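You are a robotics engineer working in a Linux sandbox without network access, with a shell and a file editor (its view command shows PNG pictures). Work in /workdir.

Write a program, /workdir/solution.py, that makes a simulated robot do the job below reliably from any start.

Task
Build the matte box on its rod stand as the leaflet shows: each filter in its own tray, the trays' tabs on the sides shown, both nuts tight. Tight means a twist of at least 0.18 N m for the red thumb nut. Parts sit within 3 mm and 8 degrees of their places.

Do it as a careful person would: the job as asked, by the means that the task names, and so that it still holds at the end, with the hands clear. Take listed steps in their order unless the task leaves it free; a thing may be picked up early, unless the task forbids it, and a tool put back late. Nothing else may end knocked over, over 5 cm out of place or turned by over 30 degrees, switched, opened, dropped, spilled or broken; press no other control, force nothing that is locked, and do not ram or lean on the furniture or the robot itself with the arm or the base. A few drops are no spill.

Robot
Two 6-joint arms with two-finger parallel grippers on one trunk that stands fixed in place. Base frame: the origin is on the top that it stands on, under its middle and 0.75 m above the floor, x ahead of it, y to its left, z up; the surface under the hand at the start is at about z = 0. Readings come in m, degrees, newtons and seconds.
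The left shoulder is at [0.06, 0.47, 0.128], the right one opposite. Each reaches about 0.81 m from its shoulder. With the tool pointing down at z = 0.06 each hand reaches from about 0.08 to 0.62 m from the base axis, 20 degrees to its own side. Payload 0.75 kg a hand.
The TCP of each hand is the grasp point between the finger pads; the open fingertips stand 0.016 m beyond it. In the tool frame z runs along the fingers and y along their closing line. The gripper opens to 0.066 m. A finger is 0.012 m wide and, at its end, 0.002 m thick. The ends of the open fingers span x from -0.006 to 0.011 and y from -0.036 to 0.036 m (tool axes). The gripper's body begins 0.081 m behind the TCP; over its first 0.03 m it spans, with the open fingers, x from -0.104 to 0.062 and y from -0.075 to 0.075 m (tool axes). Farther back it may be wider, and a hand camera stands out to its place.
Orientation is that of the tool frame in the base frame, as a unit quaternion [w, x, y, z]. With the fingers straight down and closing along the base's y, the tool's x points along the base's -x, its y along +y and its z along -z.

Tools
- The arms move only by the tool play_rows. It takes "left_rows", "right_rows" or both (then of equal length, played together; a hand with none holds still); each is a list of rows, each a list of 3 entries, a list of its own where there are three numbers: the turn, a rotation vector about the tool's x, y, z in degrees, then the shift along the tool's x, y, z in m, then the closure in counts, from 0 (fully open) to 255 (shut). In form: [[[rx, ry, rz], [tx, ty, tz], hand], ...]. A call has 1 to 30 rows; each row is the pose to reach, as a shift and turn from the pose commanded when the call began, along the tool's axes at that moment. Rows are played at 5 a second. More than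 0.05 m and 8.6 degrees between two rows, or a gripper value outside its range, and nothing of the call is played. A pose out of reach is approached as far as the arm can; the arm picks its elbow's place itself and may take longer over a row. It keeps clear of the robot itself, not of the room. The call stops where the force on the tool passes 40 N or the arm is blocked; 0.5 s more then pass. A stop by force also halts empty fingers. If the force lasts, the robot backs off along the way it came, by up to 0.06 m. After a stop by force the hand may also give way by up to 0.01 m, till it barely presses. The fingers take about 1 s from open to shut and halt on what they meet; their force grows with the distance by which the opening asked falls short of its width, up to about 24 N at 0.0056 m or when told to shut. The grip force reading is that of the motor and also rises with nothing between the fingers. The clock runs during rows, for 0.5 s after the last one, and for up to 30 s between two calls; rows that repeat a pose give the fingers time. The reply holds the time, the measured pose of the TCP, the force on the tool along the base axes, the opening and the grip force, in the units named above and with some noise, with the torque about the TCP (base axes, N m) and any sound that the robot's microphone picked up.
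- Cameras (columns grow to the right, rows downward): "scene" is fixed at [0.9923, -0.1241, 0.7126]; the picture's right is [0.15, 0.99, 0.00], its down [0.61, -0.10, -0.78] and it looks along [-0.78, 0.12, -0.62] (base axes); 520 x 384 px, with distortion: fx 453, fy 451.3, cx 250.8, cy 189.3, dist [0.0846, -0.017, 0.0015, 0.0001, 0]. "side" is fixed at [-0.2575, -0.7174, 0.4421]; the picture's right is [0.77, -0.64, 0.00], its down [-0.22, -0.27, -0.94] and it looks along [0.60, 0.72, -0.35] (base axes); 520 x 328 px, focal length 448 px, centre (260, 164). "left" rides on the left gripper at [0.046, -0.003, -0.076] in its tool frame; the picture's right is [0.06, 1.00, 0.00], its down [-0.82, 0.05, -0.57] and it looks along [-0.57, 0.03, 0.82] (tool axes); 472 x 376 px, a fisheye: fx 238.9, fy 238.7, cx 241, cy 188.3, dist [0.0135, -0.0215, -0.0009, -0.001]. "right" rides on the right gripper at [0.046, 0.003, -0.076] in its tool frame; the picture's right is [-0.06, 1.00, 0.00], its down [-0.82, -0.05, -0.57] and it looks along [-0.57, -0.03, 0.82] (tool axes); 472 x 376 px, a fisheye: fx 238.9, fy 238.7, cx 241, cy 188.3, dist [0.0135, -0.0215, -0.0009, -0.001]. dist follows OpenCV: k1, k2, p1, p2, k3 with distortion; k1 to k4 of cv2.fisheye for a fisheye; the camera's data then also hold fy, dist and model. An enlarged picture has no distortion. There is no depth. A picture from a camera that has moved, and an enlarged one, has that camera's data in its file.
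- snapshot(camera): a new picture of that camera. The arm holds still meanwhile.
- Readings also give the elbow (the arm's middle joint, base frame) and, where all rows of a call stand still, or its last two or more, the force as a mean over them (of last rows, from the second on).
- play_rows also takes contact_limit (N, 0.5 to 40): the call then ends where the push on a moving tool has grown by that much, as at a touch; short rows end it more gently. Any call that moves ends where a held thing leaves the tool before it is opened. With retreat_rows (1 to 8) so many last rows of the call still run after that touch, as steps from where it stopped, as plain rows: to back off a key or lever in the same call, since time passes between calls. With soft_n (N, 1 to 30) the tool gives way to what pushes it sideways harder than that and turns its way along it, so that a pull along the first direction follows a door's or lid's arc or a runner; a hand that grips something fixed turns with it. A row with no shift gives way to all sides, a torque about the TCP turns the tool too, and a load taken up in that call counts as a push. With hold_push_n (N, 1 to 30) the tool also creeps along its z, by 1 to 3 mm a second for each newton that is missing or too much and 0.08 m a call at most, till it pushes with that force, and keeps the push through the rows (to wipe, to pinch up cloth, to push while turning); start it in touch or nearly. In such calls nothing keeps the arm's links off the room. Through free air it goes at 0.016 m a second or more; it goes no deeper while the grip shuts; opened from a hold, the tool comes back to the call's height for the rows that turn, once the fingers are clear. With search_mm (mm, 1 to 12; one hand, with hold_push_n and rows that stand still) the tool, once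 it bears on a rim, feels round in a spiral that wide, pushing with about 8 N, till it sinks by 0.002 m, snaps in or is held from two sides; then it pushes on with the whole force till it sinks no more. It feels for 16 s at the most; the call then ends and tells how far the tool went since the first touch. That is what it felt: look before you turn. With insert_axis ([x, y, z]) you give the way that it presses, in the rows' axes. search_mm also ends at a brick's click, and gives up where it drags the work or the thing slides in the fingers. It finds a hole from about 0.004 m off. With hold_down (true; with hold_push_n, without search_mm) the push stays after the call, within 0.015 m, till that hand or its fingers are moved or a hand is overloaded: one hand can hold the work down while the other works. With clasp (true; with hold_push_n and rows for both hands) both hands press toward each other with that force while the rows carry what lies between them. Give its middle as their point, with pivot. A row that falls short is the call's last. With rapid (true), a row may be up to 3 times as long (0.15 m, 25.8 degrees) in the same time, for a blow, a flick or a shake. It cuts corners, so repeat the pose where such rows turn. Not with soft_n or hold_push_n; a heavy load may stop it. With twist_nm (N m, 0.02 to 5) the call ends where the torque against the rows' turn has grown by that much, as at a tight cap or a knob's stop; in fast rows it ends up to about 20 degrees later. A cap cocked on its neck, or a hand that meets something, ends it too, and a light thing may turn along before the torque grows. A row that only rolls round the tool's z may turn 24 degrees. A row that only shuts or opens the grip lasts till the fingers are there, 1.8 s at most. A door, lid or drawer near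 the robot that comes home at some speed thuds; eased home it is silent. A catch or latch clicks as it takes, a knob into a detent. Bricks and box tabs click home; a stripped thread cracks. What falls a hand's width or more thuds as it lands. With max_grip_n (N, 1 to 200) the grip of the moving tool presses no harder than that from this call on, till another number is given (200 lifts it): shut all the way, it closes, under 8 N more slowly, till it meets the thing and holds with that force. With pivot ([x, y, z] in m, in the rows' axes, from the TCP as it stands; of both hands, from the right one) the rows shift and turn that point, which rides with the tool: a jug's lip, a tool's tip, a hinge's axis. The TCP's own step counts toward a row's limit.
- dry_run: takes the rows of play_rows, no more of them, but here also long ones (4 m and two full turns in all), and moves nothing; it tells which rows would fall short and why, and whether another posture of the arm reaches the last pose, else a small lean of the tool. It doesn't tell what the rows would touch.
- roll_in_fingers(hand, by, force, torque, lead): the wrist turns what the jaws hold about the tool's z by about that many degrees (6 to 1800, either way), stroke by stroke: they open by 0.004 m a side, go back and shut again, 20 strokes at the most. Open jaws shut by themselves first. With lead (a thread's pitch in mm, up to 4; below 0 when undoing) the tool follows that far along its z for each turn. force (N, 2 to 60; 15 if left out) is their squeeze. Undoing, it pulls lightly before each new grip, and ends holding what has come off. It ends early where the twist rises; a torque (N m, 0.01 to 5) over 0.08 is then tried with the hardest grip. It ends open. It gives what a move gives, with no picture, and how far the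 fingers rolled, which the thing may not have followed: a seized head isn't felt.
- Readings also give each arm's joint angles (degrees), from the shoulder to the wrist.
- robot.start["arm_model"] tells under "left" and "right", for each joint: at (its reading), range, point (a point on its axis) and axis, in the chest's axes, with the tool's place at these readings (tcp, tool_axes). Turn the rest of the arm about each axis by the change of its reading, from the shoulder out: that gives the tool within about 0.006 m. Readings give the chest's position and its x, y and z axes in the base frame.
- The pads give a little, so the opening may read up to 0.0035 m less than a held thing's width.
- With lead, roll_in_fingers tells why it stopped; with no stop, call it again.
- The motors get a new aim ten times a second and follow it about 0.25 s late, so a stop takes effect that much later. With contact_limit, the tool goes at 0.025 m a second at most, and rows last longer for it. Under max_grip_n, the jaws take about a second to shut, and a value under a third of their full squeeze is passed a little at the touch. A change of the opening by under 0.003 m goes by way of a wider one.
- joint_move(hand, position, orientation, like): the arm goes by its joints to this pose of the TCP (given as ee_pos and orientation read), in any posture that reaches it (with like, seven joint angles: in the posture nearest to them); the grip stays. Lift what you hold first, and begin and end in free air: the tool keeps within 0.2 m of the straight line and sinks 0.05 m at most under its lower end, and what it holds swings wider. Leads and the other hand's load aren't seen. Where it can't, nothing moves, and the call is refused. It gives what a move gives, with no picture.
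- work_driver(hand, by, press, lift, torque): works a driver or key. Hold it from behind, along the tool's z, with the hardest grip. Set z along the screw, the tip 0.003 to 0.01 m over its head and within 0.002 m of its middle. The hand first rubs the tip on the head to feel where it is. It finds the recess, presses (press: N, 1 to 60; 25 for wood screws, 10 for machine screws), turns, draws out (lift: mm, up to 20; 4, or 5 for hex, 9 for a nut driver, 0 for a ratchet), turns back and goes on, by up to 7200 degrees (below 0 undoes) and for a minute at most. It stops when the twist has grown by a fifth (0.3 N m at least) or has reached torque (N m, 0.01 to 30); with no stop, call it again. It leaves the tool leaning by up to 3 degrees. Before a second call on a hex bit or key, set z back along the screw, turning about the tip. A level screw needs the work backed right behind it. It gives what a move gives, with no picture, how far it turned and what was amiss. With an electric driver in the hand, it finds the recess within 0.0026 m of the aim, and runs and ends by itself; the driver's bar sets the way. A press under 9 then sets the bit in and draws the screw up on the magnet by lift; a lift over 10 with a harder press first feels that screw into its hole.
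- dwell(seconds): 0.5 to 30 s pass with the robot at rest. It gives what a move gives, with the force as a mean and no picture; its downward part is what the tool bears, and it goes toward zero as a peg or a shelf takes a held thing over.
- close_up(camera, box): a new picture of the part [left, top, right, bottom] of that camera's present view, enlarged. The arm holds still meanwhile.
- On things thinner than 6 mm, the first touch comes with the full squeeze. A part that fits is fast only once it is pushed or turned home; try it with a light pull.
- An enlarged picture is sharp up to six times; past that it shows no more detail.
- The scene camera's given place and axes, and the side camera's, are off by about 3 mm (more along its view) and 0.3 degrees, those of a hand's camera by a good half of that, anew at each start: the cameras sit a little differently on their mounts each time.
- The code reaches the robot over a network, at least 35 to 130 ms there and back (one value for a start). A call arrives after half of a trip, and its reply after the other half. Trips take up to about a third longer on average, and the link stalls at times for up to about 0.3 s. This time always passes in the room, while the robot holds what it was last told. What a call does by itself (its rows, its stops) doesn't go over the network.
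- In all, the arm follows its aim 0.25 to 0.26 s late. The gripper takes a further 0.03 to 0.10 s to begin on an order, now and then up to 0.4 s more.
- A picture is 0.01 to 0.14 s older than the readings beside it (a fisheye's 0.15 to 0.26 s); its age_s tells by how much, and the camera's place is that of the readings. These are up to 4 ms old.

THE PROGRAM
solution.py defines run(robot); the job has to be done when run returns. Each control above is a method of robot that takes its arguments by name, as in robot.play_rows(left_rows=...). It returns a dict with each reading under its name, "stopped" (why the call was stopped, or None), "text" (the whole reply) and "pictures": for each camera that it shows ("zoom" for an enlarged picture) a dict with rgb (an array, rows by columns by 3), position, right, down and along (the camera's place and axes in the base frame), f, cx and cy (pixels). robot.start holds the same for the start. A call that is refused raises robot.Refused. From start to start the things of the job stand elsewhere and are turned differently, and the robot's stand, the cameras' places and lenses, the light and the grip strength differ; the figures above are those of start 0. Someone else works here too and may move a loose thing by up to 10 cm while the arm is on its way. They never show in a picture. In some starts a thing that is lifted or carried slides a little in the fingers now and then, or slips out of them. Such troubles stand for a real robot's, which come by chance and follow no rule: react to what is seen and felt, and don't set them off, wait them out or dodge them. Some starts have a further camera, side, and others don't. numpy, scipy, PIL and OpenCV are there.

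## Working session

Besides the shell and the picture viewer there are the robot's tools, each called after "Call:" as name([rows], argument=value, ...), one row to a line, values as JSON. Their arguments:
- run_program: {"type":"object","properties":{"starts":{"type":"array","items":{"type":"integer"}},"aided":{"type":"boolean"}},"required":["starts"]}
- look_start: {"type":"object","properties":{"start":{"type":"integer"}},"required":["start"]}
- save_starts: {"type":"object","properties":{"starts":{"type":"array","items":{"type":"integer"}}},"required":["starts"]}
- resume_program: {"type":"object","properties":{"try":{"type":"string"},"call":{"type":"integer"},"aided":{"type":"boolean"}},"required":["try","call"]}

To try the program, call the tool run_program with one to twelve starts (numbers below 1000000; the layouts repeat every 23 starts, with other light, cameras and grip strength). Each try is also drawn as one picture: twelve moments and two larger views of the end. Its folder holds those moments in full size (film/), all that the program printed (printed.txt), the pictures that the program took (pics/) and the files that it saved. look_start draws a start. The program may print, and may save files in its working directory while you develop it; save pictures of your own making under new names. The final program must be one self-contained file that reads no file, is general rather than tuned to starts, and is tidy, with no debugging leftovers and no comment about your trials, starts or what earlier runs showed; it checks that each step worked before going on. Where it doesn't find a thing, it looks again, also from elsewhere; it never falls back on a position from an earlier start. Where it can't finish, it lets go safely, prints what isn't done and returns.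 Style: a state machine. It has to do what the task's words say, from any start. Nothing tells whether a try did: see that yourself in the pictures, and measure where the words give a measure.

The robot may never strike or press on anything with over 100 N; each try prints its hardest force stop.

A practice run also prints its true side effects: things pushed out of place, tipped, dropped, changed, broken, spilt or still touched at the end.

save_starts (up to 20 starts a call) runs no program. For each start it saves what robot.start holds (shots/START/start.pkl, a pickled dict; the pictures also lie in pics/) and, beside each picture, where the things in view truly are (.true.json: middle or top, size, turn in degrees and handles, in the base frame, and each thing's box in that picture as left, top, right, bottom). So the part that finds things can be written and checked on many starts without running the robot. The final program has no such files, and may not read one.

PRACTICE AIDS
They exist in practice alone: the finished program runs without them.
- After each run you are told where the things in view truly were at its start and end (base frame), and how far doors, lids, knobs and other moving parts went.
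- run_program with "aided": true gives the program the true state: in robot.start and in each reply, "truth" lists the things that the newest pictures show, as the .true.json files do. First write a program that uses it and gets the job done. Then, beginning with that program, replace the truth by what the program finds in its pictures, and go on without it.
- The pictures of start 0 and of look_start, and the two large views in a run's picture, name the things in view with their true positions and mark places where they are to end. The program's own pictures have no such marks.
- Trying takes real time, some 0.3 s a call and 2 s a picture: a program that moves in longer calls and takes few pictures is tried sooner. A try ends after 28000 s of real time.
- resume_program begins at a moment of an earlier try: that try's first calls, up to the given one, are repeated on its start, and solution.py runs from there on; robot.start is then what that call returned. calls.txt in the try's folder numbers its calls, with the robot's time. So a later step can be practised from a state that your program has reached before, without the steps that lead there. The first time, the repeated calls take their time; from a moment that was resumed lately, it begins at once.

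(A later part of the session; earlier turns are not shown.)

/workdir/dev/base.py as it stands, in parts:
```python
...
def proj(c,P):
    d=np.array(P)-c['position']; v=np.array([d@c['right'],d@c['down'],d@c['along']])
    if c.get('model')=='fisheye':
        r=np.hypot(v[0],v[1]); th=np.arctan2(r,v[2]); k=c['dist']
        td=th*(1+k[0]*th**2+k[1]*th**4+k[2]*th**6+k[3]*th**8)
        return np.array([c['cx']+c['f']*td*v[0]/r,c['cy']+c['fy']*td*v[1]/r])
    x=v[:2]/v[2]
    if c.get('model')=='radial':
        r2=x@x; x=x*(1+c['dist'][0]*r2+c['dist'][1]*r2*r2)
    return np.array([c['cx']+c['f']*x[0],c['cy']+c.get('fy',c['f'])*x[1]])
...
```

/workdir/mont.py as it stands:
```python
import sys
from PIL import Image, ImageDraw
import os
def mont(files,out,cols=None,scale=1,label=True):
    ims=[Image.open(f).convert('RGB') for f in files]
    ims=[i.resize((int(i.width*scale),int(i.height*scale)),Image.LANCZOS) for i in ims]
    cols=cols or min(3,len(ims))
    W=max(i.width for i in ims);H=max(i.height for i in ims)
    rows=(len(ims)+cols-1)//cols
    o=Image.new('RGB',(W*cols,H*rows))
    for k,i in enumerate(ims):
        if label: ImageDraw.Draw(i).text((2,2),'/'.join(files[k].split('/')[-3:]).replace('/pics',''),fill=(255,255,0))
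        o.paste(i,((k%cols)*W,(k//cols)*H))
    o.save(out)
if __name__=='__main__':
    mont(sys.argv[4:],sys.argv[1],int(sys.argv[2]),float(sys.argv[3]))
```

Call:
run_program(starts=[12], aided=true)

```text
start 12: the program ran to its end; ended at 45 s after 37 calls; force stops 0; side effects: none; picture: runs/007_start12/film.png
truly, at the start (base frame, m): filter housing middle [0.447, 0.235, 0.064], turned -62.0 degrees; blue filter tray middle [0.206, 0.08, 0.076], turned -90.0 degrees; yellow filter tray middle [0.184, 0.138, 0.076], turned 90.0 degrees; grey square filter middle [0.195, 0.242, 0.061], turned -90.0 degrees; orange square filter middle [0.195, 0.192, 0.061], turned -90.0 degrees; lens hood middle [0.293, -0.254, 0.072], turned 92.0 degrees; top flag middle [0.224, -0.397, 0.008], turned 88.0 degrees; red thumb nut middle [0.101, -0.169, 0.018], turned 121.0 degrees; red thumb nut middle [0.328, -0.067, 0.018], turned 42.0 degrees; matte box leaflet middle [0.516, -0.07, 0.144], turned -90.0 degrees; rod stand middle [0.245, -0.075, 0.042], turned -90.0 degrees; matte box kit board middle [0.355, -0.07, 0.024], turned -90.0 degrees
truly, at the end (base frame, m): filter housing middle [0.447, 0.235, 0.064], turned -62.0 degrees; blue filter tray middle [0.206, 0.08, 0.076], turned -90.0 degrees; yellow filter tray middle [0.184, 0.138, 0.076], turned 90.0 degrees; grey square filter middle [0.195, 0.242, 0.061], turned -90.0 degrees; orange square filter middle [0.195, 0.192, 0.061], turned -90.0 degrees; lens hood middle [0.293, -0.254, 0.072], turned 92.0 degrees; top flag middle [0.224, -0.397, 0.008], turned 88.0 degrees; red thumb nut middle [0.101, -0.169, 0.018], turned 121.0 degrees; red thumb nut middle [0.328, -0.067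, 0.018], turned 42.0 degrees; rod stand middle [0.245, -0.075, 0.042], turned -90.0 degrees; matte box kit board middle [0.355, -0.07, 0.024], turned -90.0 degrees; matte box leaflet middle [0.516, -0.07, 0.144], turned -90.0 degrees
move right [ 0.33 -0.3   0.3 ] err [ 2.9 -0.3 -0.4] [0.3 0.2 0.1] None [31.6, -5.8, 0.0, 82.9, 0.4, 102.9, 31.6]
move left [0.235 0.095 0.191] err [1.  2.6 1.5] [ 0.3 -0.5  0.5] None [61.2, 19.2, 0.0, 71.8, 7.3, 101.5, 32.4]
move left [0.184 0.205 0.219] err [ 0.9 -0.4 -0.1] [ 0.  -0.2  0.7] None [64.0, -15.7, 0.0, 108.6, 1.2, 82.1, -15.4]
move left [0.25 0.35 0.3 ] err [-1.9  0.7 -5.4] [-0.3  0.3 -0.7] None [32.0, -24.2, 0.0, 101.0, 0.4, 103.4, 31.3]
move right [ 0.206 -0.096  0.152] err [ 1.6 -2.5  4.6] [ 0.5 -0.6 -0.2] None [61.7, -6.5, 0.0, 116.9, 19.6, 43.4, -39.5]
move right [0.081 0.088 0.175] err [ 1.3 -1.1  0.9] [-0.3 -0.8  0.3] None [93.3, 46.8, 0.0, 28.1, -16.2, 103.0, 79.0]
move right [ 0.33 -0.2   0.3 ] err [-3.1  0.  -2. ] [-0.2  0.1 -0.1] None [45.4, 6.0, 0.0, 68.9, 0.0, 105.3, 45.4]
move right [ 0.273 -0.254  0.272] err [ 1.7  1.4 -0.6] [ 0.1 -0.  -0.1] None [34.6, 4.4, 0.0, 81.3, 18.9, 118.1, 40.2]
move right [ 0.33 -0.2   0.3 ] err [-2.4 -3.4  1.8] [0.3 0.5 0.3] None [44.6, 5.7, 0.0, 68.6, 0.6, 105.7, 44.4]
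move right [ 0.317 -0.117  0.203] err [ 1.3 -1.9  1.4] [ 0.1 -0.1  0.2] None [55.6, 22.1, 0.0, 64.5, -4.4, 102.5, 154.7]
move right [ 0.33 -0.2   0.3 ] err [-0.3  0.7 -5.7] [-0.5  0.7 -0.2] None [45.0, 6.8, 0.0, 68.7, 0.2, 105.4, 45.3]
move right [ 0.406 -0.234  0.226] err [-12.9   5.9  17. ] [ 0.8 -0.4 30.9] None [35.7, 10.1, 0.0, 74.3, 0.6, 95.2, 174.8]
move right [ 0.33 -0.2   0.3 ] err [ 2.5 -0.7 -8.8] [-1.   1.  -1.3] None [44.6, 7.3, 0.0, 68.6, 0.1, 105.5, 45.9]
move right [ 0.313 -0.367  0.226] err [-0.1  0.8 -0.9] [-0.   0.7 -0.9] None [22.1, -15.7, 0.0, 107.4, 0.4, 89.0, -77.0]
```

```bash
cd /workdir; ls runs/007_start12/pics/*zoom.png | wc -l; python3 mont.py view/a.png 4 1 $(ls runs/007_start12/pics/*zoom.png | head -16)
```

```text
15
```

View /workdir/view/a.png

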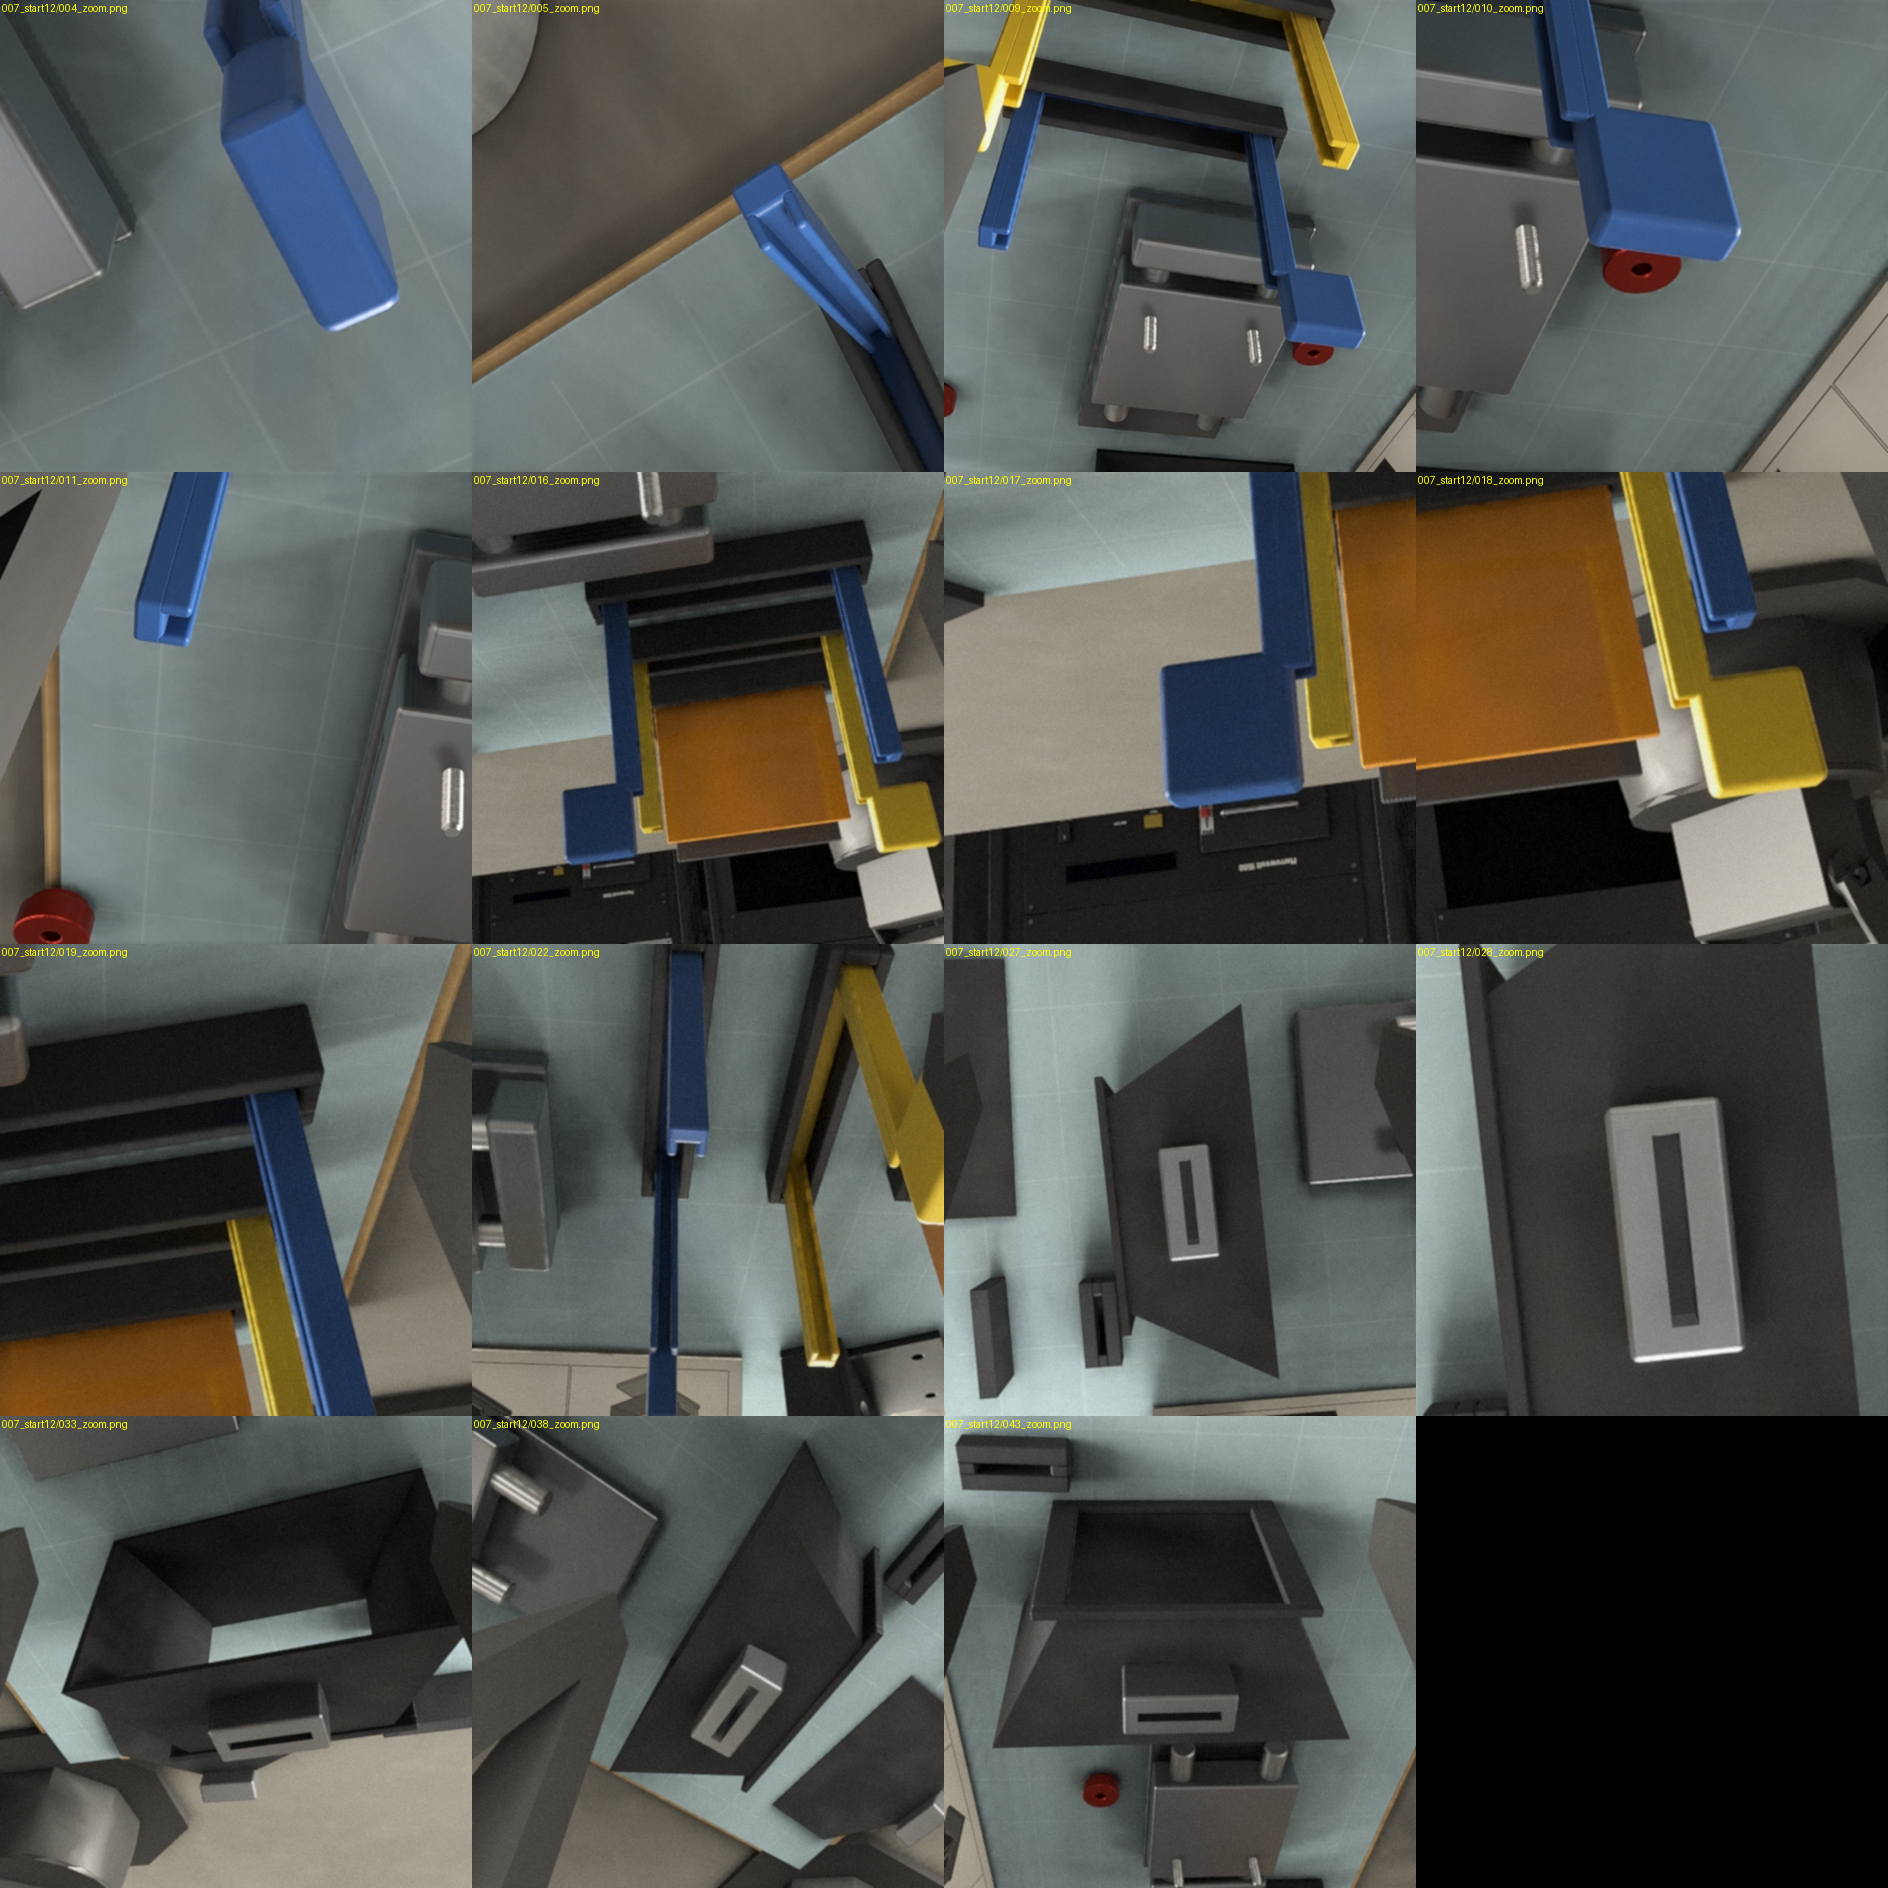

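```bash
mkdir -p /workdir/src && cd /workdir && cat > src/a_geom.py <<'E'
import cv2
import numpy as np
from scipy.spatial.transform import Rotation

MM = 1e-3
DEG = np.pi / 180
UP = np.array([0.0, 0.0, 1.0])


# ---------------------------------------------------------------- poses (4 x 4 matrices)

def unit(v):
    v = np.asarray(v, float)
    return v / (np.linalg.norm(v, axis=-1, keepdims=True) + 1e-12)


def pose(rotation=None, position=(0, 0, 0)):
    T = np.eye(4)
    if rotation is not None:
        T[:3, :3] = rotation
    T[:3, 3] = position
    return T


def shift(x=0.0, y=0.0, z=0.0):
    return pose(None, (x, y, z))


def rotvec_matrix(v):
    return cv2.Rodrigues(np.asarray(v, float))[0]


def matrix_rotvec(R):
    return Rotation.from_matrix(R).as_rotvec()


def turn(axis, degrees):
    axis = np.eye(3)["xyz".index(axis)] if isinstance(axis, str) else unit(axis)
    return pose(rotvec_matrix(axis * degrees * DEG))


def inv(T):
    return pose(T[:3, :3].T, -T[:3, :3].T @ T[:3, 3])


def apply(T, points):
    return np.asarray(points, float) @ T[:3, :3].T + T[:3, 3]


def from_twist(v):
    return pose(rotvec_matrix(v[3:]), v[:3])


def to_twist(T):
    return np.r_[T[:3, 3], matrix_rotvec(T[:3, :3])]


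def blend(A, B, s):
    return A @ from_twist(s * to_twist(inv(A) @ B))


def gap(A, B):
    """Distance (m) and angle (degrees) between two poses."""
    v = to_twist(inv(A) @ B)
    return np.linalg.norm(v[:3]), np.linalg.norm(v[3:]) / DEG


def heading(T):
    return np.arctan2(T[1, 0] - T[0, 1], T[0, 0] + T[1, 1]) / DEG


def lean(T):
    return np.arccos(np.clip(T[2, 2], -1, 1)) / DEG


def wrap(degrees):
    return (degrees + 180.0) % 360.0 - 180.0


E
cat > src/b_solid.py <<'E'
# ---------------------------------------------------------------- solids

class Piece:
    """A convex solid lofted between two polygons given in mm."""

    def __init__(self, low, high, bevel=0.0, smooth=False, bore=None, drawn=True, tone=None):
        n = len(low)
        self.points = np.vstack([low, high]).astype(float) * MM
        self.bevel, self.smooth, self.bore, self.drawn, self.tone = bevel * MM, smooth, bore, drawn, tone
        faces = [list(range(n)), list(range(n, 2 * n))]
        faces += [[i, (i + 1) % n, n + (i + 1) % n, n + i] for i in range(n)]
        normals, offsets = [], []
        for face in faces:
            corners = self.points[face]
            middle = corners.mean(0)
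            normal = unit(np.cross(corners - middle, np.roll(corners, -1, 0) - middle).sum(0) * 1e6)
            normal *= np.sign(normal @ (middle - self.points.mean(0)))
            normals.append(normal)
            offsets.append(normal @ middle)
        self.normals, self.offsets = np.array(normals), np.array(offsets)
        self.edges = []
        for i in range(n):
            j = (i + 1) % n
            self.edges += [(i, j, 0, 2 + i, False), (n + i, n + j, 1, 2 + i, False),
                           (j, n + j, 2 + i, 2 + j, smooth)]


def prism(outline, axis, low, high, **options):
    """A polygon drawn out along an axis; its coordinates are the two other axes in order."""
    return Piece(*(np.insert(np.array(outline, float), "xyz".index(axis), level, axis=1)
                   for level in (low, high)), **options)


def box(x0, x1, y0, y1, z0, z1, **options):
    return prism([(x0, y0), (x1, y0), (x1, y1), (x0, y1)], "z", z0, z1, **options)


def circle(a, b, radius, n=24):
    angle = np.arange(n) * 2 * np.pi / n
    radius = radius * 2 / (1 + np.cos(np.pi / n))
    return np.c_[a + radius * np.cos(angle), b + radius * np.sin(angle)]


def rod(a, b, radius, axis, low, high, n=24, **options):
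    return prism(circle(a, b, radius, n), axis, low, high, smooth=True, **options)


def ring(a, b, radius, axis, level, n=24):
    """The line segments of a circle that is drawn on a face."""
    points = np.insert(circle(a, b, radius, n), "xyz".index(axis), level, axis=1)
    return list(zip(points, np.roll(points, -1, 0)))


class Shape:
    """A rigid thing: convex pieces, the edges of their union, and lines drawn on their faces."""

    def __init__(self, pieces, lines=()):
        self.pieces, self.lines = pieces, list(lines)
        self.points = np.vstack([p.points for p in pieces])
        self.middle = (self.points.min(0) + self.points.max(0)) / 2
        self.radius = np.linalg.norm(self.points - self.middle, axis=1).max()
        self.normals = np.vstack([p.normals for p in pieces]).astype(np.float32)
        self.offsets = np.concatenate([p.offsets for p in pieces]).astype(np.float32)
        self.first = np.cumsum([0] + [len(p.offsets) for p in pieces[:-1]])
        self._edges = None

    def distance(self, points):
        """A lower bound of the points' distance from the solid; below zero inside."""
        height = np.asarray(points, np.float32) @ self.normals.T - self.offsets
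        return np.maximum.reduceat(height, self.first, axis=1).min(1)

    def blocks(self, points, eye):
        """Which of the points the solid hides from the eye."""
        hidden = np.zeros(len(points), bool)
        ray = eye - points
        along = np.clip(((self.middle - points) * ray).sum(1) / (ray * ray).sum(1), 0, 1)
        near = np.linalg.norm(points + along[:, None] * ray - self.middle, axis=1) < self.radius
        if not near.any():
            return hidden
        points, ray = points[near], ray[near]
        height = points.astype(np.float32) @ self.normals.T - self.offsets
        slope = ray.astype(np.float32) @ self.normals.T
        slope[np.abs(slope) < 1e-9] = 1e-9
        t = -height / slope
        enter = np.maximum.reduceat(np.where(slope < 0, t, 0), self.first, axis=1)
        leave = np.minimum.reduceat(np.where(slope > 0, t, 1), self.first, axis=1)
        hit = leave > enter
        for k, piece in enumerate(self.pieces):
            if piece.bore is not None:
                y, z, radius = np.array(piece.bore) * MM
                ends = [points + s[:, k, None] * ray for s in (enter, leave)]
                hit[:, k] &= np.maximum(*(np.hypot(e[:, 1] - y, e[:, 2] - z) for e in ends)) > radius + 0.3 * MM
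        hidden[near] = hit.any(1)
        return hidden

    @property
    def edges(self):
        """Arrays over the edges: ends a and b, face normals n1 and n2, the free side, bevel, kind, tone."""
        if self._edges is None:
            rows = [row for k, piece in enumerate(self.pieces) if piece.drawn for row in self._edges_of(k, piece)]
            for k, (a, b) in enumerate(self.lines):
                a, b = np.array(a) * MM, np.array(b) * MM
                ways = np.vstack([np.eye(3), -np.eye(3)])
                free = ways[np.argmax(self.distance((a + b) / 2 + 0.3 * MM * ways))]
                rows.append((a, b, free, free, free, 0.0, FLAT, NO_TONE, (-1, k, 0, 0.0, 1.0)))
            names = ("a", "b", "n1", "n2", "free", "bevel", "kind", "tone", "source")
            self._edges = {name: np.array(column) for name, column in zip(names, zip(*rows))}
        return self._edges

    def _edges_of(self, index, piece):
        for i, j, f1, f2, smooth in piece.edges:
            a, b, n1, n2 = piece.points[i], piece.points[j], piece.normals[f1], piece.normals[f2]
            count = int(np.clip(np.linalg.norm(b - a) / MM, 1, 120))
            probes = a + ((np.arange(count) + 0.5) / count)[:, None] * (b - a)
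            duals = np.linalg.pinv(np.array([n1, n2])).T
            sides = np.array([duals[0] - duals[1], duals[1] - duals[0], duals[0] + duals[1]])
            filled = np.array([self.distance(probes + 0.05 * MM * side) < 0 for side in sides])
            code = np.where(~filled.any(0), 3, np.where(filled.sum(0) == 2, np.argmin(filled, 0), -1))
            cuts = np.r_[0, np.flatnonzero(np.diff(code)) + 1, count]
            for start, end in zip(cuts[:-1], cuts[1:]):
                if code[start] < 0 or (smooth and code[start] != 3):
                    continue
                convex = code[start] == 3
                s0, s1 = start / count, end / count
                yield (a + s0 * (b - a), a + s1 * (b - a), n1, n2, unit(sides[min(code[start], 2)]),
                       piece.bevel if convex and not smooth else 0.0,
                       ROUND if smooth else CONVEX if convex else FLAT,
                       NO_TONE if piece.tone is None else piece.tone, (index, i, j, s0, s1))


FLAT, CONVEX, ROUND = range(3)
NO_TONE, DARK, BLUE, YELLOW, ORANGE, RED = range(6)


E
cat > src/d_vision.py <<'E'
# ---------------------------------------------------------------- seeing: solids fitted to pictures

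class Link:
    """One rigid step of a chain of frames. With a spread (mm, degrees) a fit may correct it."""

    def __init__(self, T, spread=None):
        self.T = np.array(T)
        self.trust(spread)

    def trust(self, spread):
        """Takes the present value as the expected one, within this spread along its own axes."""
        self.expected = self.T.copy()
        self.weight = None
        if spread is not None:
            self.weight = np.diag(np.r_[np.broadcast_to(spread[0], 3) * MM, np.broadcast_to(spread[1], 3) * DEG] ** -2.0)
        return self


def chain_pose(chain):
    T = np.eye(4)
    for link in chain:
        T = T @ link.T
    return T


class Body:
    """A shape at the end of a chain of links. One that is not fitted only hides the others."""

    def __init__(self, shape, chain, fitted=True):
        self.shape, self.chain, self.fitted = shape, list(chain), fitted

    @property
    def T(self):
        return chain_pose(self.chain)


def camera_pose(data):
    u, _, vt = np.linalg.svd(np.c_[data["right"], data["down"], data["along"]])
    return pose(u @ vt, data["position"])


class Picture:
    """An image, its lens, the chain of links that ends at the camera, and the bodies that may show in it."""

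    def __init__(self, data, chain, bodies=()):
        self.rgb = np.asarray(data["rgb"])
        self.image = cv2.GaussianBlur(self.rgb.astype(np.float32), (0, 0), 0.8)
        self.size = np.array(self.rgb.shape[1::-1])
        self.focal = np.array([data["f"], data.get("fy") or data["f"]], float)
        self.centre = np.array([data["cx"], data["cy"]], float) - 0.5
        self.model, self.dist = data.get("model"), data.get("dist")
        self.chain, self.bodies = list(chain), list(bodies)
        self._maps = {}

    @property
    def T(self):
        return chain_pose(self.chain)

    def lens(self, p):
        """Pixels of points given in the camera's frame."""
        if self.model == "fisheye":
            r = np.hypot(p[..., 0], p[..., 1]) + 1e-12
            angle = np.minimum(np.arctan2(r, p[..., 2]), 1.5)
            a2, k = angle * angle, self.dist
            xy = p[..., :2] * (angle * (1 + a2 * (k[0] + a2 * (k[1] + a2 * (k[2] + a2 * k[3])))) / r)[..., None]
        else:
            xy = p[..., :2] / np.maximum(p[..., 2:], 1e-3)
            if self.dist is not None:
                k1, k2, p1, p2, k3 = self.dist
                x, y = xy[..., 0], xy[..., 1]
                r2 = np.minimum(x * x + y * y, 1.5)
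                gain = 1 + r2 * (k1 + r2 * (k2 + r2 * k3))
                xy = np.stack([x * gain + 2 * p1 * x * y + p2 * (r2 + 2 * x * x),
                               y * gain + p1 * (r2 + 2 * y * y) + 2 * p2 * x * y], -1)
        return xy * self.focal + self.centre

    def pixels(self, points):
        return self.lens(apply(inv(self.T), points))

    def rays(self, pixels):
        """Directions in the base frame through these pixels."""
        xy = ((np.asarray(pixels, float).reshape(-1, 1, 2)) - self.centre) / self.focal
        if self.model == "fisheye":
            xy = cv2.fisheye.undistortPoints(xy, np.eye(3), np.asarray(self.dist, float))
        elif self.dist is not None:
            xy = cv2.undistortPoints(xy, np.eye(3), np.asarray(self.dist, float))
        return unit(np.c_[xy.reshape(-1, 2), np.ones(len(xy))]) @ self.T[:3, :3].T

    def inside(self, uv, margin=2):
        ok = ((uv >= margin) & (uv <= self.size - 1 - margin)).all(-1)
        if self.model == "fisheye":
            ok &= np.linalg.norm((uv - self.centre) / self.focal, axis=-1) < 0.97
        return ok

    def hidden(self, points, skip=None):
        """Which of these points (base frame) lie behind one of the bodies."""
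        hidden, eye = np.zeros(len(points), bool), self.T[:3, 3]
        for body in self.bodies:
            if body is not skip and not hidden.all():
                back = inv(body.T)
                hidden[~hidden] = body.shape.blocks(apply(back, points[~hidden]), apply(back, eye))
        return hidden

    def orientation_maps(self, tolerance):
        """For eight directions, how clear an edge across that direction lies within the tolerance (px)."""
        if tolerance not in self._maps:
            soft = cv2.GaussianBlur(self.image, (0, 0), 0.7)
            gx, gy = (cv2.Sobel(soft, cv2.CV_32F, dx, 1 - dx, scale=1 / 8) for dx in (1, 0))
            xx, yy, xy = (gx * gx).mean(2), (gy * gy).mean(2), (gx * gy).mean(2)
            strength = np.sqrt(np.hypot(xx - yy, 2 * xy))
            strength = strength ** 2 / (strength ** 2 + 3.0 ** 2)
            angle = 0.5 * np.arctan2(2 * xy, xx - yy)
            disc = cv2.getStructuringElement(cv2.MORPH_ELLIPSE, (2 * (tolerance // 2) + 1,) * 2)
            maps = []
            for k in range(8):
                response = cv2.dilate(strength * np.cos(angle - k * np.pi / 8) ** 16, disc)
                maps.append(cv2.GaussianBlur(response, (0, 0), tolerance / 2.5))
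            maps = np.array(maps)
            self._maps[tolerance] = maps - 0.7 * maps.mean(0)
        return self._maps[tolerance]


class Marks:
    """Points on the edges of one body that a picture should show."""

    def __init__(self, picture, body, spacing, margin=2):
        self.picture, self.body = picture, body
        e = body.shape.edges
        to_camera = inv(picture.T) @ body.T
        eye = inv(to_camera)[:3, 3]
        view = unit(eye - (e["a"] + e["b"]) / 2)
        face1, face2 = (e["n1"] * view).sum(1), (e["n2"] * view).sum(1)
        outline = (face1 * face2 < 0) & (e["kind"] != FLAT)
        shown = np.where(e["kind"] == ROUND, outline, (e["kind"] == FLAT) | (np.maximum(face1, face2) > 0))
        depth = np.maximum(np.linalg.norm(eye - (e["a"] + e["b"]) / 2, axis=1), 0.05)
        length = np.linalg.norm(np.cross(e["b"] - e["a"], view), axis=1) / depth * picture.focal[0]
        total = np.floor(np.cumsum(np.where(shown, np.minimum(length / spacing, 200), 0)) + 0.5).astype(int)
        counts = np.diff(np.r_[0, total])
        index = np.repeat(np.arange(len(counts)), counts)
        part = (np.arange(len(index)) - np.repeat(total - counts, counts) + 0.5) / counts[index]
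        points = e["a"][index] + part[:, None] * (e["b"] - e["a"])[index]
        seen = apply(to_camera, points)
        keep = picture.inside(picture.lens(seen), margin) & (seen[:, 2] > 0.02)
        probes = apply(body.T, points[keep] + 0.15 * MM * e["free"][index[keep]])
        keep[keep] = ~picture.hidden(probes)
        index, points = index[keep], points[keep]
        self.index, self.part, self.outline = index, part[keep], outline[index]
        self.tangents = unit(e["b"] - e["a"])[index]
        self.outward = unit(np.cross(self.tangents, eye - points))
        self.outward *= np.where((self.outward * e["free"][index]).sum(1) < 0, -1, 1)[:, None]
        rounded = np.where(self.outline[:, None], self.outward, e["free"][index])
        self.points = points + e["bevel"][index, None] * (rounded - (e["n1"] + e["n2"])[index])

    def __len__(self):
        return len(self.points)

    def project(self, T=None):
        """Pixels of the marks and the edges' normals there, pointing out of the body."""
        T = inv(self.picture.T) @ (self.body.T if T is None else T)
        uv = self.picture.lens(apply(T, self.points))
        along = unit(self.picture.lens(apply(T, self.points + 0.2 * MM * self.tangents)) - uv)
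        out = self.picture.lens(apply(T, self.points + 0.2 * MM * self.outward)) - uv
        normal = along[:, ::-1] * (1, -1)
        return uv, normal * np.where((normal * out).sum(1) < 0, -1, 1)[:, None]

    def scan(self, reach):
        """Reads the picture across each mark and keeps the clearness and the place of the steps found."""
        self.origin, self.normal = self.project()
        steps = np.arange(-reach - 2, reach + 3, dtype=np.float32)
        line = self.origin[:, None] + steps[None, :, None] * self.normal[:, None]
        along = self.normal[:, None, ::-1] * (1, -1)
        profile = sum(cv2.remap(self.picture.image, (line + s * along).astype(np.float32), None, cv2.INTER_LINEAR,
                                borderMode=cv2.BORDER_REPLICATE) for s in (-3, -1, 1, 3)) / 4
        slope = np.sqrt((((profile[:, 2:] - profile[:, :-2]) / 2) ** 2).mean(2))
        left, mid, right = slope[:, :-2], slope[:, 1:-1], slope[:, 2:]
        peak = (mid >= left) & (mid > right) & (mid > 1.0) & self.picture.inside(line[:, 2:-2], 1)
        self.places = steps[2:-2] + np.where(peak, 0.5 * (left - right) / np.minimum(left - 2 * mid + right, -1e-6), 0)
        self.clearness = np.where(peak, mid ** 2 / (mid ** 2 + 3.5 ** 2) * (1 + mid / 40), 0)

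    def match(self, width):
        """For each mark, how far (px) the likely step lies from its present place, and how sure that is."""
        uv = self.picture.pixels(apply(self.body.T, self.points))
        offsets = self.places - ((uv - self.origin) * self.normal).sum(1)[:, None]
        odds = self.clearness * np.exp(-0.5 * (offsets / width) ** 2)
        best = odds.argmax(1)[:, None]
        top = np.take_along_axis(odds, best, 1)[:, 0]
        return np.take_along_axis(offsets, best, 1)[:, 0], top / (odds.sum(1) + 0.15)

    def jacobian(self, columns, size):
        """How each mark moves along its normal (px) with the twists of the links."""
        camera = self.picture.T
        points = apply(self.body.T, self.points)
        seen = apply(inv(camera), points)
        uv = self.picture.lens(seen)
        slope = np.stack([((self.picture.lens(seen + 1e-6 * axis) - uv) * self.normal).sum(1) for axis in np.eye(3)], 1)
        slope = slope @ camera[:3, :3].T / 1e-6
        J = np.zeros((len(points), size))
        for chain, sign in ((self.body.chain, 1), (self.picture.chain, -1)):
            T = np.eye(4)
            for link in chain:
                T = T @ link.T
                if link in columns:
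                    k = columns[link]
                    J[:, k:k + 3] += sign * slope @ T[:3, :3]
                    J[:, k + 3:k + 6] += sign * np.cross(points - T[:3, 3], slope) @ T[:3, :3]
        return J


def marks_of(pictures, spacing, margin=2):
    found = [Marks(p, body, spacing, margin) for p in pictures for body in p.bodies if body.fitted]
    return [m for m in found if len(m)]


class Fit:
    """Corrects the free links so that the bodies' edges lie on the steps in the pictures."""

    def __init__(self, pictures, widths=(6, 3, 1.5, 1), spacing=8):
        links = [link for p in pictures for chain in [p.chain] + [b.chain for b in p.bodies if b.fitted]
                 for link in chain if link.weight is not None]
        self.columns = {link: 6 * k for k, link in enumerate(dict.fromkeys(links))}
        for width in widths:
            self.marks = marks_of(pictures, spacing)
            for m in self.marks:
                m.scan(int(3 * width) + 1)
            for narrowing in (1.0, 0.85, 0.7):
                self.step(max(width * narrowing, 0.9))

    def step(self, width):
        size = 6 * len(self.columns)
        H, g = np.zeros((size, size)), np.zeros(size)
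        for link, k in self.columns.items():
            H[k:k + 6, k:k + 6] = link.weight
            g[k:k + 6] = link.weight @ to_twist(inv(link.T) @ link.expected)
        for m in self.marks:
            offset, sure = m.match(width)
            J = m.jacobian(self.columns, size)
            w = sure * np.where(m.outline, 1.0, 0.4) / (1.0 + 0.5 * width) ** 2
            H += J.T @ (w[:, None] * J)
            g += J.T @ (w * offset)
        self.covariance = np.linalg.inv(H)
        delta = self.covariance @ g
        for link, k in self.columns.items():
            link.T = link.T @ from_twist(delta[k:k + 6])

    def support(self, shape=None, picture=None, width=1.2):
        """The share of a shape's outline that lies on a step, and the number of marks that this rests on."""
        hits = [(np.abs(offset) < width)[m.outline] & (sure > 0.25)[m.outline] for m in self.marks
                if shape in (None, m.body.shape) and picture in (None, m.picture) for offset, sure in [m.match(width)]]
        hits = np.concatenate(hits) if hits else np.zeros(0)
        return hits.sum() / max(len(hits), 1), len(hits)

    def spread(self, link):
        """The standard deviations of a link's twist (mm, degrees)."""
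        k = self.columns[link]
        return np.sqrt(np.diag(self.covariance)[k:k + 6]) / np.r_[[MM] * 3, [DEG] * 3]


def direction_bins(normal):
    return np.round(np.arctan2(normal[..., 1], normal[..., 0]) / (np.pi / 8)).astype(int) % 8


def aim_camera(picture, link, degrees, rolls=(0,), tolerance=4):
    """Turns a link about its camera so that the bodies beyond that link fall on the picture's edges."""
    reach = int(picture.focal[0] * degrees * DEG) + 1
    marks = [m for m in marks_of([picture], 9, -reach // 2) if link not in m.body.chain]
    if not marks:
        return 0.0
    points = np.vstack([apply(inv(picture.T) @ m.body.T, m.points) for m in marks])
    bins = direction_bins(np.vstack([m.project()[1] for m in marks]))
    weights = np.concatenate([np.where(m.outline, 1.0, 0.4) for m in marks])
    maps = picture.orientation_maps(tolerance)
    view = unit(unit(points).mean(0))
    across = unit(np.cross(view, (1, 0, 0)))
    axes = np.array([across, np.cross(view, across), view])
    step = 0.75 * tolerance / picture.focal[0] * (view[2] if picture.model is None else 1.0)
    grid = np.arange(-int(degrees * DEG / step), int(degrees * DEG / step) + 1) * step
    best = (-np.inf, None)
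    for roll in rolls:
        turns = np.stack(np.meshgrid(grid, grid, [roll * DEG]), -1).reshape(-1, 3)
        rolled = points @ rotvec_matrix(view * roll * DEG).T
        uv = picture.lens(rolled)
        flow = np.array([(picture.lens(rolled + 1e-4 * np.cross(a, rolled)) - uv) / 1e-4 for a in axes[:2]])
        moved = (uv + np.tensordot(turns[:, :2], flow, 1) + 0.5).astype(np.int32)
        u, v = moved[..., 0], moved[..., 1]
        ok = (u >= 0) & (v >= 0) & (u < picture.size[0]) & (v < picture.size[1])
        scores = (maps[bins, v * ok, u * ok] * ok) @ weights / weights.sum()
        if scores.max() > best[0]:
            best = (scores.max(), turns[scores.argmax()])
    swing = rotvec_matrix(best[1][:2] @ axes[:2]) @ rotvec_matrix(view * best[1][2])
    after = chain_pose(picture.chain[picture.chain.index(link) + 1:])
    link.T = link.T @ after @ pose(swing.T) @ inv(after)
    return best[0]


E
cat > dev/models0.py <<'E'
# parametric first guesses (mm)
P0=dict(
 stand=dict(L=210,W=100,hb=8,cx0=-75,cx1=25,cw=90,cz0=17,cz1=39,sx=-56,ss=60,sr=3,sh=61,ex0=-103,ex1=-87,ew=90,ez=39,rz=27,rr=7.5,rx1=46,rs=60,bev=1.2),
 housing=dict(L=98,W=124,H=106,ft=6,fw=90,bx0=8,bx1=13,wt=5,rd=6,r3a=24.5,r3b=26.5,r2a=38.5,r2b=40.5,r1a=47,hx=-31,hs=60,hr=3.6,oz=60,orad=40,bev=0.3,fl=6),
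 tray=dict(T=10,W=112,H=130,ph=106,pw=5.5,lip=4,lt=2.4,tw=28,tz=102,bh=6,ty=50,bev=1.0),
 hood=dict(L=64,W=156,H=122,ft=4,fw=112,fh=104,w0=100,z0=0,zt0=100,zt1=100,sx0=-9,sx1=9,sw=44,slx=2.6,slw=32,ow=88,oz0=8,oz1=92,bev=1.0),
 flag=dict(bx0=-45,bx1=-33,bw=44,bz0=22,H=48,tx0=-41,tx1=-37,tw=30,px0=-33,px1=10,px2=45,W=150,pw0=44,pz0=24,pz2=40,pt=3,bev=1.0),
)
def stand(p):
    g=type('o',(),p); b=g.bev
    ps=[box(-g.L/2,g.L/2,-g.W/2,g.W/2,0,g.hb,bevel=b),box(g.cx0,g.cx1,-g.cw/2,g.cw/2,g.cz0,g.cz1,bevel=b),box(g.ex0,g.ex1,-g.ew/2,g.ew/2,g.hb,g.ez,bevel=b)]
    for s in(-1,1):
        ps+=[rod(g.sx,s*g.ss/2,g.sr,'z',g.cz1,g.sh,12),rod(s*g.rs/2,g.rz,g.rr,'x',g.ex1,g.rx1,16)]
    return Shape(ps)
def housing(p):
    g=type('o',(),p); b=g.bev; w=g.W/2; x1=g.L/2
    ps=[box(-x1,g.bx0,-g.fw/2,g.fw/2,0,g.ft,bevel=b),box(g.bx0,g.bx1,-w,w,0,g.H,bore=(0,g.oz,g.orad),bevel=b),box(g.bx1,x1,-w,w,0,g.fl,bevel=b)]
    ls=ring(0,g.oz,g.orad,'x',g.bx0,48)+ring(0,g.oz,g.orad,'x',g.bx1,48)
    for s in(-1,1):
        ps+=[box(g.bx1,x1,s*(w-g.wt),s*w,g.fl,g.H,bevel=b)]
        for a,c in((g.r3a,g.r3b),(g.r2a,g.r2b),(g.r1a,x1)): ps+=[box(a,c,s*(w-g.wt-g.rd),s*(w-g.wt),g.fl,g.H,bevel=b)]
        ls+=ring(g.hx,s*g.hs/2,g.hr,'z',g.ft,16)
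    return Shape(ps,ls)
def tray(p):
    g=type('o',(),p); b=g.bev; w=g.W/2; t=g.T/2
    ps=[box(-t,t,-w,w,0,g.bh,bevel=b),box(-t,t,g.ty,g.ty+g.tw,g.tz,g.H,bevel=1.3)]
    for s in(-1,1):
        ps+=[box(-t,t,s*(w-g.pw),s*w,g.bh,g.ph,bevel=b)]
        for u in(-1,1): ps+=[box(u*(t-g.lt),u*t,s*(w-g.pw-g.lip),s*(w-g.pw),g.bh,g.ph,bevel=0.5)]
    return Shape(ps)
def hood(p):
    g=type('o',(),p); x0=-g.L/2; x1=x0+g.ft; x2=g.L/2
    ps=[box(x0,x1,-g.fw/2,g.fw/2,0,g.fh,bevel=0.4),
        Piece([(x1,-g.w0/2,g.z0),(x1,g.w0/2,g.z0),(x1,g.w0/2,g.zt0),(x1,-g.w0/2,g.zt0)],[(x2,-g.W/2,g.z0),(x2,g.W/2,g.z0),(x2,g.W/2,g.zt1),(x2,-g.W/2,g.zt1)]),
        box(g.sx0,g.sx1,-g.sw/2,g.sw/2,g.zt0-1,g.H,bevel=g.bev)]
    m=(g.sx0+g.sx1)/2
    def rect(c): return list(zip(c,c[1:]+c[:1]))
    ls=rect([(m-g.slx,-g.slw/2,g.H),(m+g.slx,-g.slw/2,g.H),(m+g.slx,g.slw/2,g.H),(m-g.slx,g.slw/2,g.H)])
    ls+=rect([(x0,-g.ow/2,g.oz0),(x0,g.ow/2,g.oz0),(x0,g.ow/2,g.oz1),(x0,-g.ow/2,g.oz1)])
    return Shape(ps,ls)
def flag(p):
    g=type('o',(),p)
    z=lambda x:g.pz0+(x-g.px0)*(g.pz2-g.pz0)/(g.px2-g.px0)
    o=[(g.px0,-g.pw0/2),(g.px1,-g.W/2),(g.px2,-g.W/2),(g.px2,g.W/2),(g.px1,g.W/2),(g.px0,g.pw0/2)]
    return Shape([box(g.bx0,g.bx1,-g.bw/2,g.bw/2,g.bz0,g.H,bevel=g.bev),box(g.tx0,g.tx1,-g.tw/2,g.tw/2,0,g.bz0,bevel=0.4),
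       Piece([(x,y,z(x)-g.pt) for x,y in o],[(x,y,z(x)) for x,y in o])])
E
cat > dev/v.py <<'E'
import glob,json,pickle,os,sys
for f in sorted(glob.glob('/workdir/src/*.py')): exec(compile(open(f).read(),f,'exec'))
from PIL import Image
np.set_printoptions(precision=3,suppress=True,linewidth=180)
def load(f):
    d=json.load(open(f[:-4]+'.json')); d['rgb']=np.array(Image.open(f).convert('RGB')); return d
def rundir(n): return glob.glob('/workdir/runs/%03d_*'%n)[0]
def pic(n,k): return load(glob.glob(rundir(n)+'/pics/%03d_*.png'%k)[0])
def overlay(p,scale=2,gamma=0.7,spacing=4,label=''):
    im=(255*(p.rgb/255.)**gamma).astype(np.uint8); im=cv2.resize(im,None,fx=scale,fy=scale,interpolation=cv2.INTER_CUBIC)
    for m in marks_of([p],spacing):
        m.scan(4); off,sure=m.match(1.2)
        for (u,v),o,s,ol in zip(m.origin,off,sure,m.outline):
            col=(0,255,0) if abs(o)<1.2 and s>0.25 else (255,0,0) if ol else (255,0,255)
            cv2.circle(im,(int(((u+.5)*scale-.5)*16),int(((v+.5)*scale-.5)*16)),8 if scale<1.5 else 14,col,-1,cv2.LINE_AA,4)
    if label: cv2.putText(im,label,(3,12),cv2.FONT_HERSHEY_SIMPLEX,0.42,(255,255,0),1,cv2.LINE_AA)
    return im
def sheet(ims,out='/workdir/view/a.png',cols=3):
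    W=max(i.shape[1] for i in ims);H=max(i.shape[0] for i in ims); cols=min(cols,len(ims))
    o=np.zeros((H*((len(ims)+cols-1)//cols),W*cols,3),np.uint8)
    for k,i in enumerate(ims): o[(k//cols)*H:(k//cols)*H+i.shape[0],(k%cols)*W:(k%cols)*W+i.shape[1]]=i
    Image.fromarray(o).save(out)
def truth(start):
    seen={}
    for f in glob.glob(f'/workdir/shots/{start%23}/pics/*.true.json'):
        for t in json.load(open(f))['things']: seen[(t['name'],tuple(t['centre']))]=t
    out={}
    for (n,c),t in sorted(seen.items()): out[n if n not in out else n+'2']=t
    return out
def tpose(t): return shift(*t['centre'])@turn('z',t['yaw'])@shift(0,0,-t['size'][2]/2)
E
cat > dev/calib.py <<'E'
exec(open('/workdir/dev/v.py').read()); exec(open('/workdir/dev/models0.py').read())
def make_shots(specs,body_T):
    """specs: list of (run,[pic numbers]) ; body_T: run -> pose.  One free camera link per spec."""
    shots=[]
    for run,ks in specs:
        ds=[pic(run,k) for k in ks]; link=Link(camera_pose(ds[0]),(20,6))
        shots.append([Picture(d,[link]) for d in ds])
        for p in shots[-1]: p.run=run
    return shots
def setshape(shots,shape,body_T):
    for s in shots:
        for p in s: p.bodies=[Body(shape,[Link(body_T[p.run] if p.run in body_T else None)])]
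def calibrate(shots,builder,p,body_T,fixed,widths=(8,6,4,3,2,2,1.5,1,1),sig=2.0):
    names=[k for k in p if k not in fixed]; p=dict(p); p0=dict(p)
    for width in widths:
        shape=builder(p); setshape(shots,shape,body_T)
        pert=[builder({**p,n:p[n]+0.01}) for n in names]
        src=shape.edges['source']
        def ends(sh):
            A=[];B=[]
            for k,i,j,s0,s1 in src:
                if k<0: a,b=np.array(sh.lines[int(i)])*MM
                else: a,b=sh.pieces[int(k)].points[[int(i),int(j)]]
                A.append(a+s0*(b-a));B.append(a+s1*(b-a))
            return np.array(A),np.array(B)
        A0,B0=ends(shape); D=[[(x-y)/0.01 for x,y in zip(ends(sh),(A0,B0))] for sh in pert]
        pics=[q for s in shots for q in s]; cols={s[0].chain[0]:6*k for k,s in enumerate(shots)}; n=6*len(cols); N=n+len(names)
        H=np.zeros((N,N)); g=np.zeros(N)
        for l,k in cols.items(): H[k:k+6,k:k+6]=l.weight; g[k:k+6]=l.weight@to_twist(inv(l.T)@l.expected)
        H[n:,n:]=np.eye(len(names))/sig**2; g[n:]=np.array([p0[k]-p[k] for k in names])/sig**2
        for m in marks_of(pics,5):
            m.scan(int(3*width)+1); off,sure=m.match(width); J=m.jacobian(cols,N)
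            uv=m.picture.pixels(apply(m.body.T,m.points))
            for k,(dA,dB) in enumerate(D):
                dP=dA[m.index]*(1-m.part[:,None])+dB[m.index]*m.part[:,None]
                J[:,n+k]=((m.picture.pixels(apply(m.body.T,m.points+dP*0.01))-uv)*m.normal).sum(1)/0.01
            w=sure*np.where(m.outline,1,.4)/(1+.5*width)**2
            H+=J.T@(w[:,None]*J); g+=J.T@(w*off)
        C=np.linalg.inv(H); d=C@g
        for l,k in cols.items(): l.T=l.T@from_twist(d[k:k+6])
        for k,nm in enumerate(names): p[nm]+=d[n+k]
    setshape(shots,builder(p),body_T)
    print(', '.join('%s=%.2f(%.2f)'%(nm,p[nm],C[n+k,n+k]**.5) for k,nm in enumerate(names)))
    return p
def coarse(shots,deg=7):
    for s in shots:
        l=s[0].chain[0]
        sc=aim_camera(s[0],l,deg,rolls=(-6,-3,0,3,6),tolerance=10)
        Fit(s[:1],widths=(10,8,6,4))
        print('aim',round(sc,2),to_twist(inv(l.expected)@l.T)/np.r_[[MM]*3,[DEG]*3])
E
cat > /tmp/t.py <<'E'
exec(open('/workdir/dev/calib.py').read())
import time; t=time.time()
BT={5:tpose(truth(0)['rod stand']),7:tpose(truth(12)['rod stand'])}
shots=make_shots([(5,[4,5]),(5,[9,10]),(5,[13,14]),(7,[9,10,11])],BT)
setshape(shots,stand(P0['stand']),BT); coarse(shots); print(time.time()-t)
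sheet([overlay(s[0],1.5) for s in shots],cols=2)
E
python3 /tmp/t.py
```

```text
aim 0.39 [ 38.322  24.336  11.182   4.897 -11.428   0.561]
aim 0.33 [23.002  9.788  6.694  1.071 -7.622  1.835]
aim 0.43 [ 2.388  4.906  9.287  2.971 -1.832  3.545]
aim 0.37 [-7.694  4.535 10.522 -2.547  2.534  1.296]
0.9735465049743652
```

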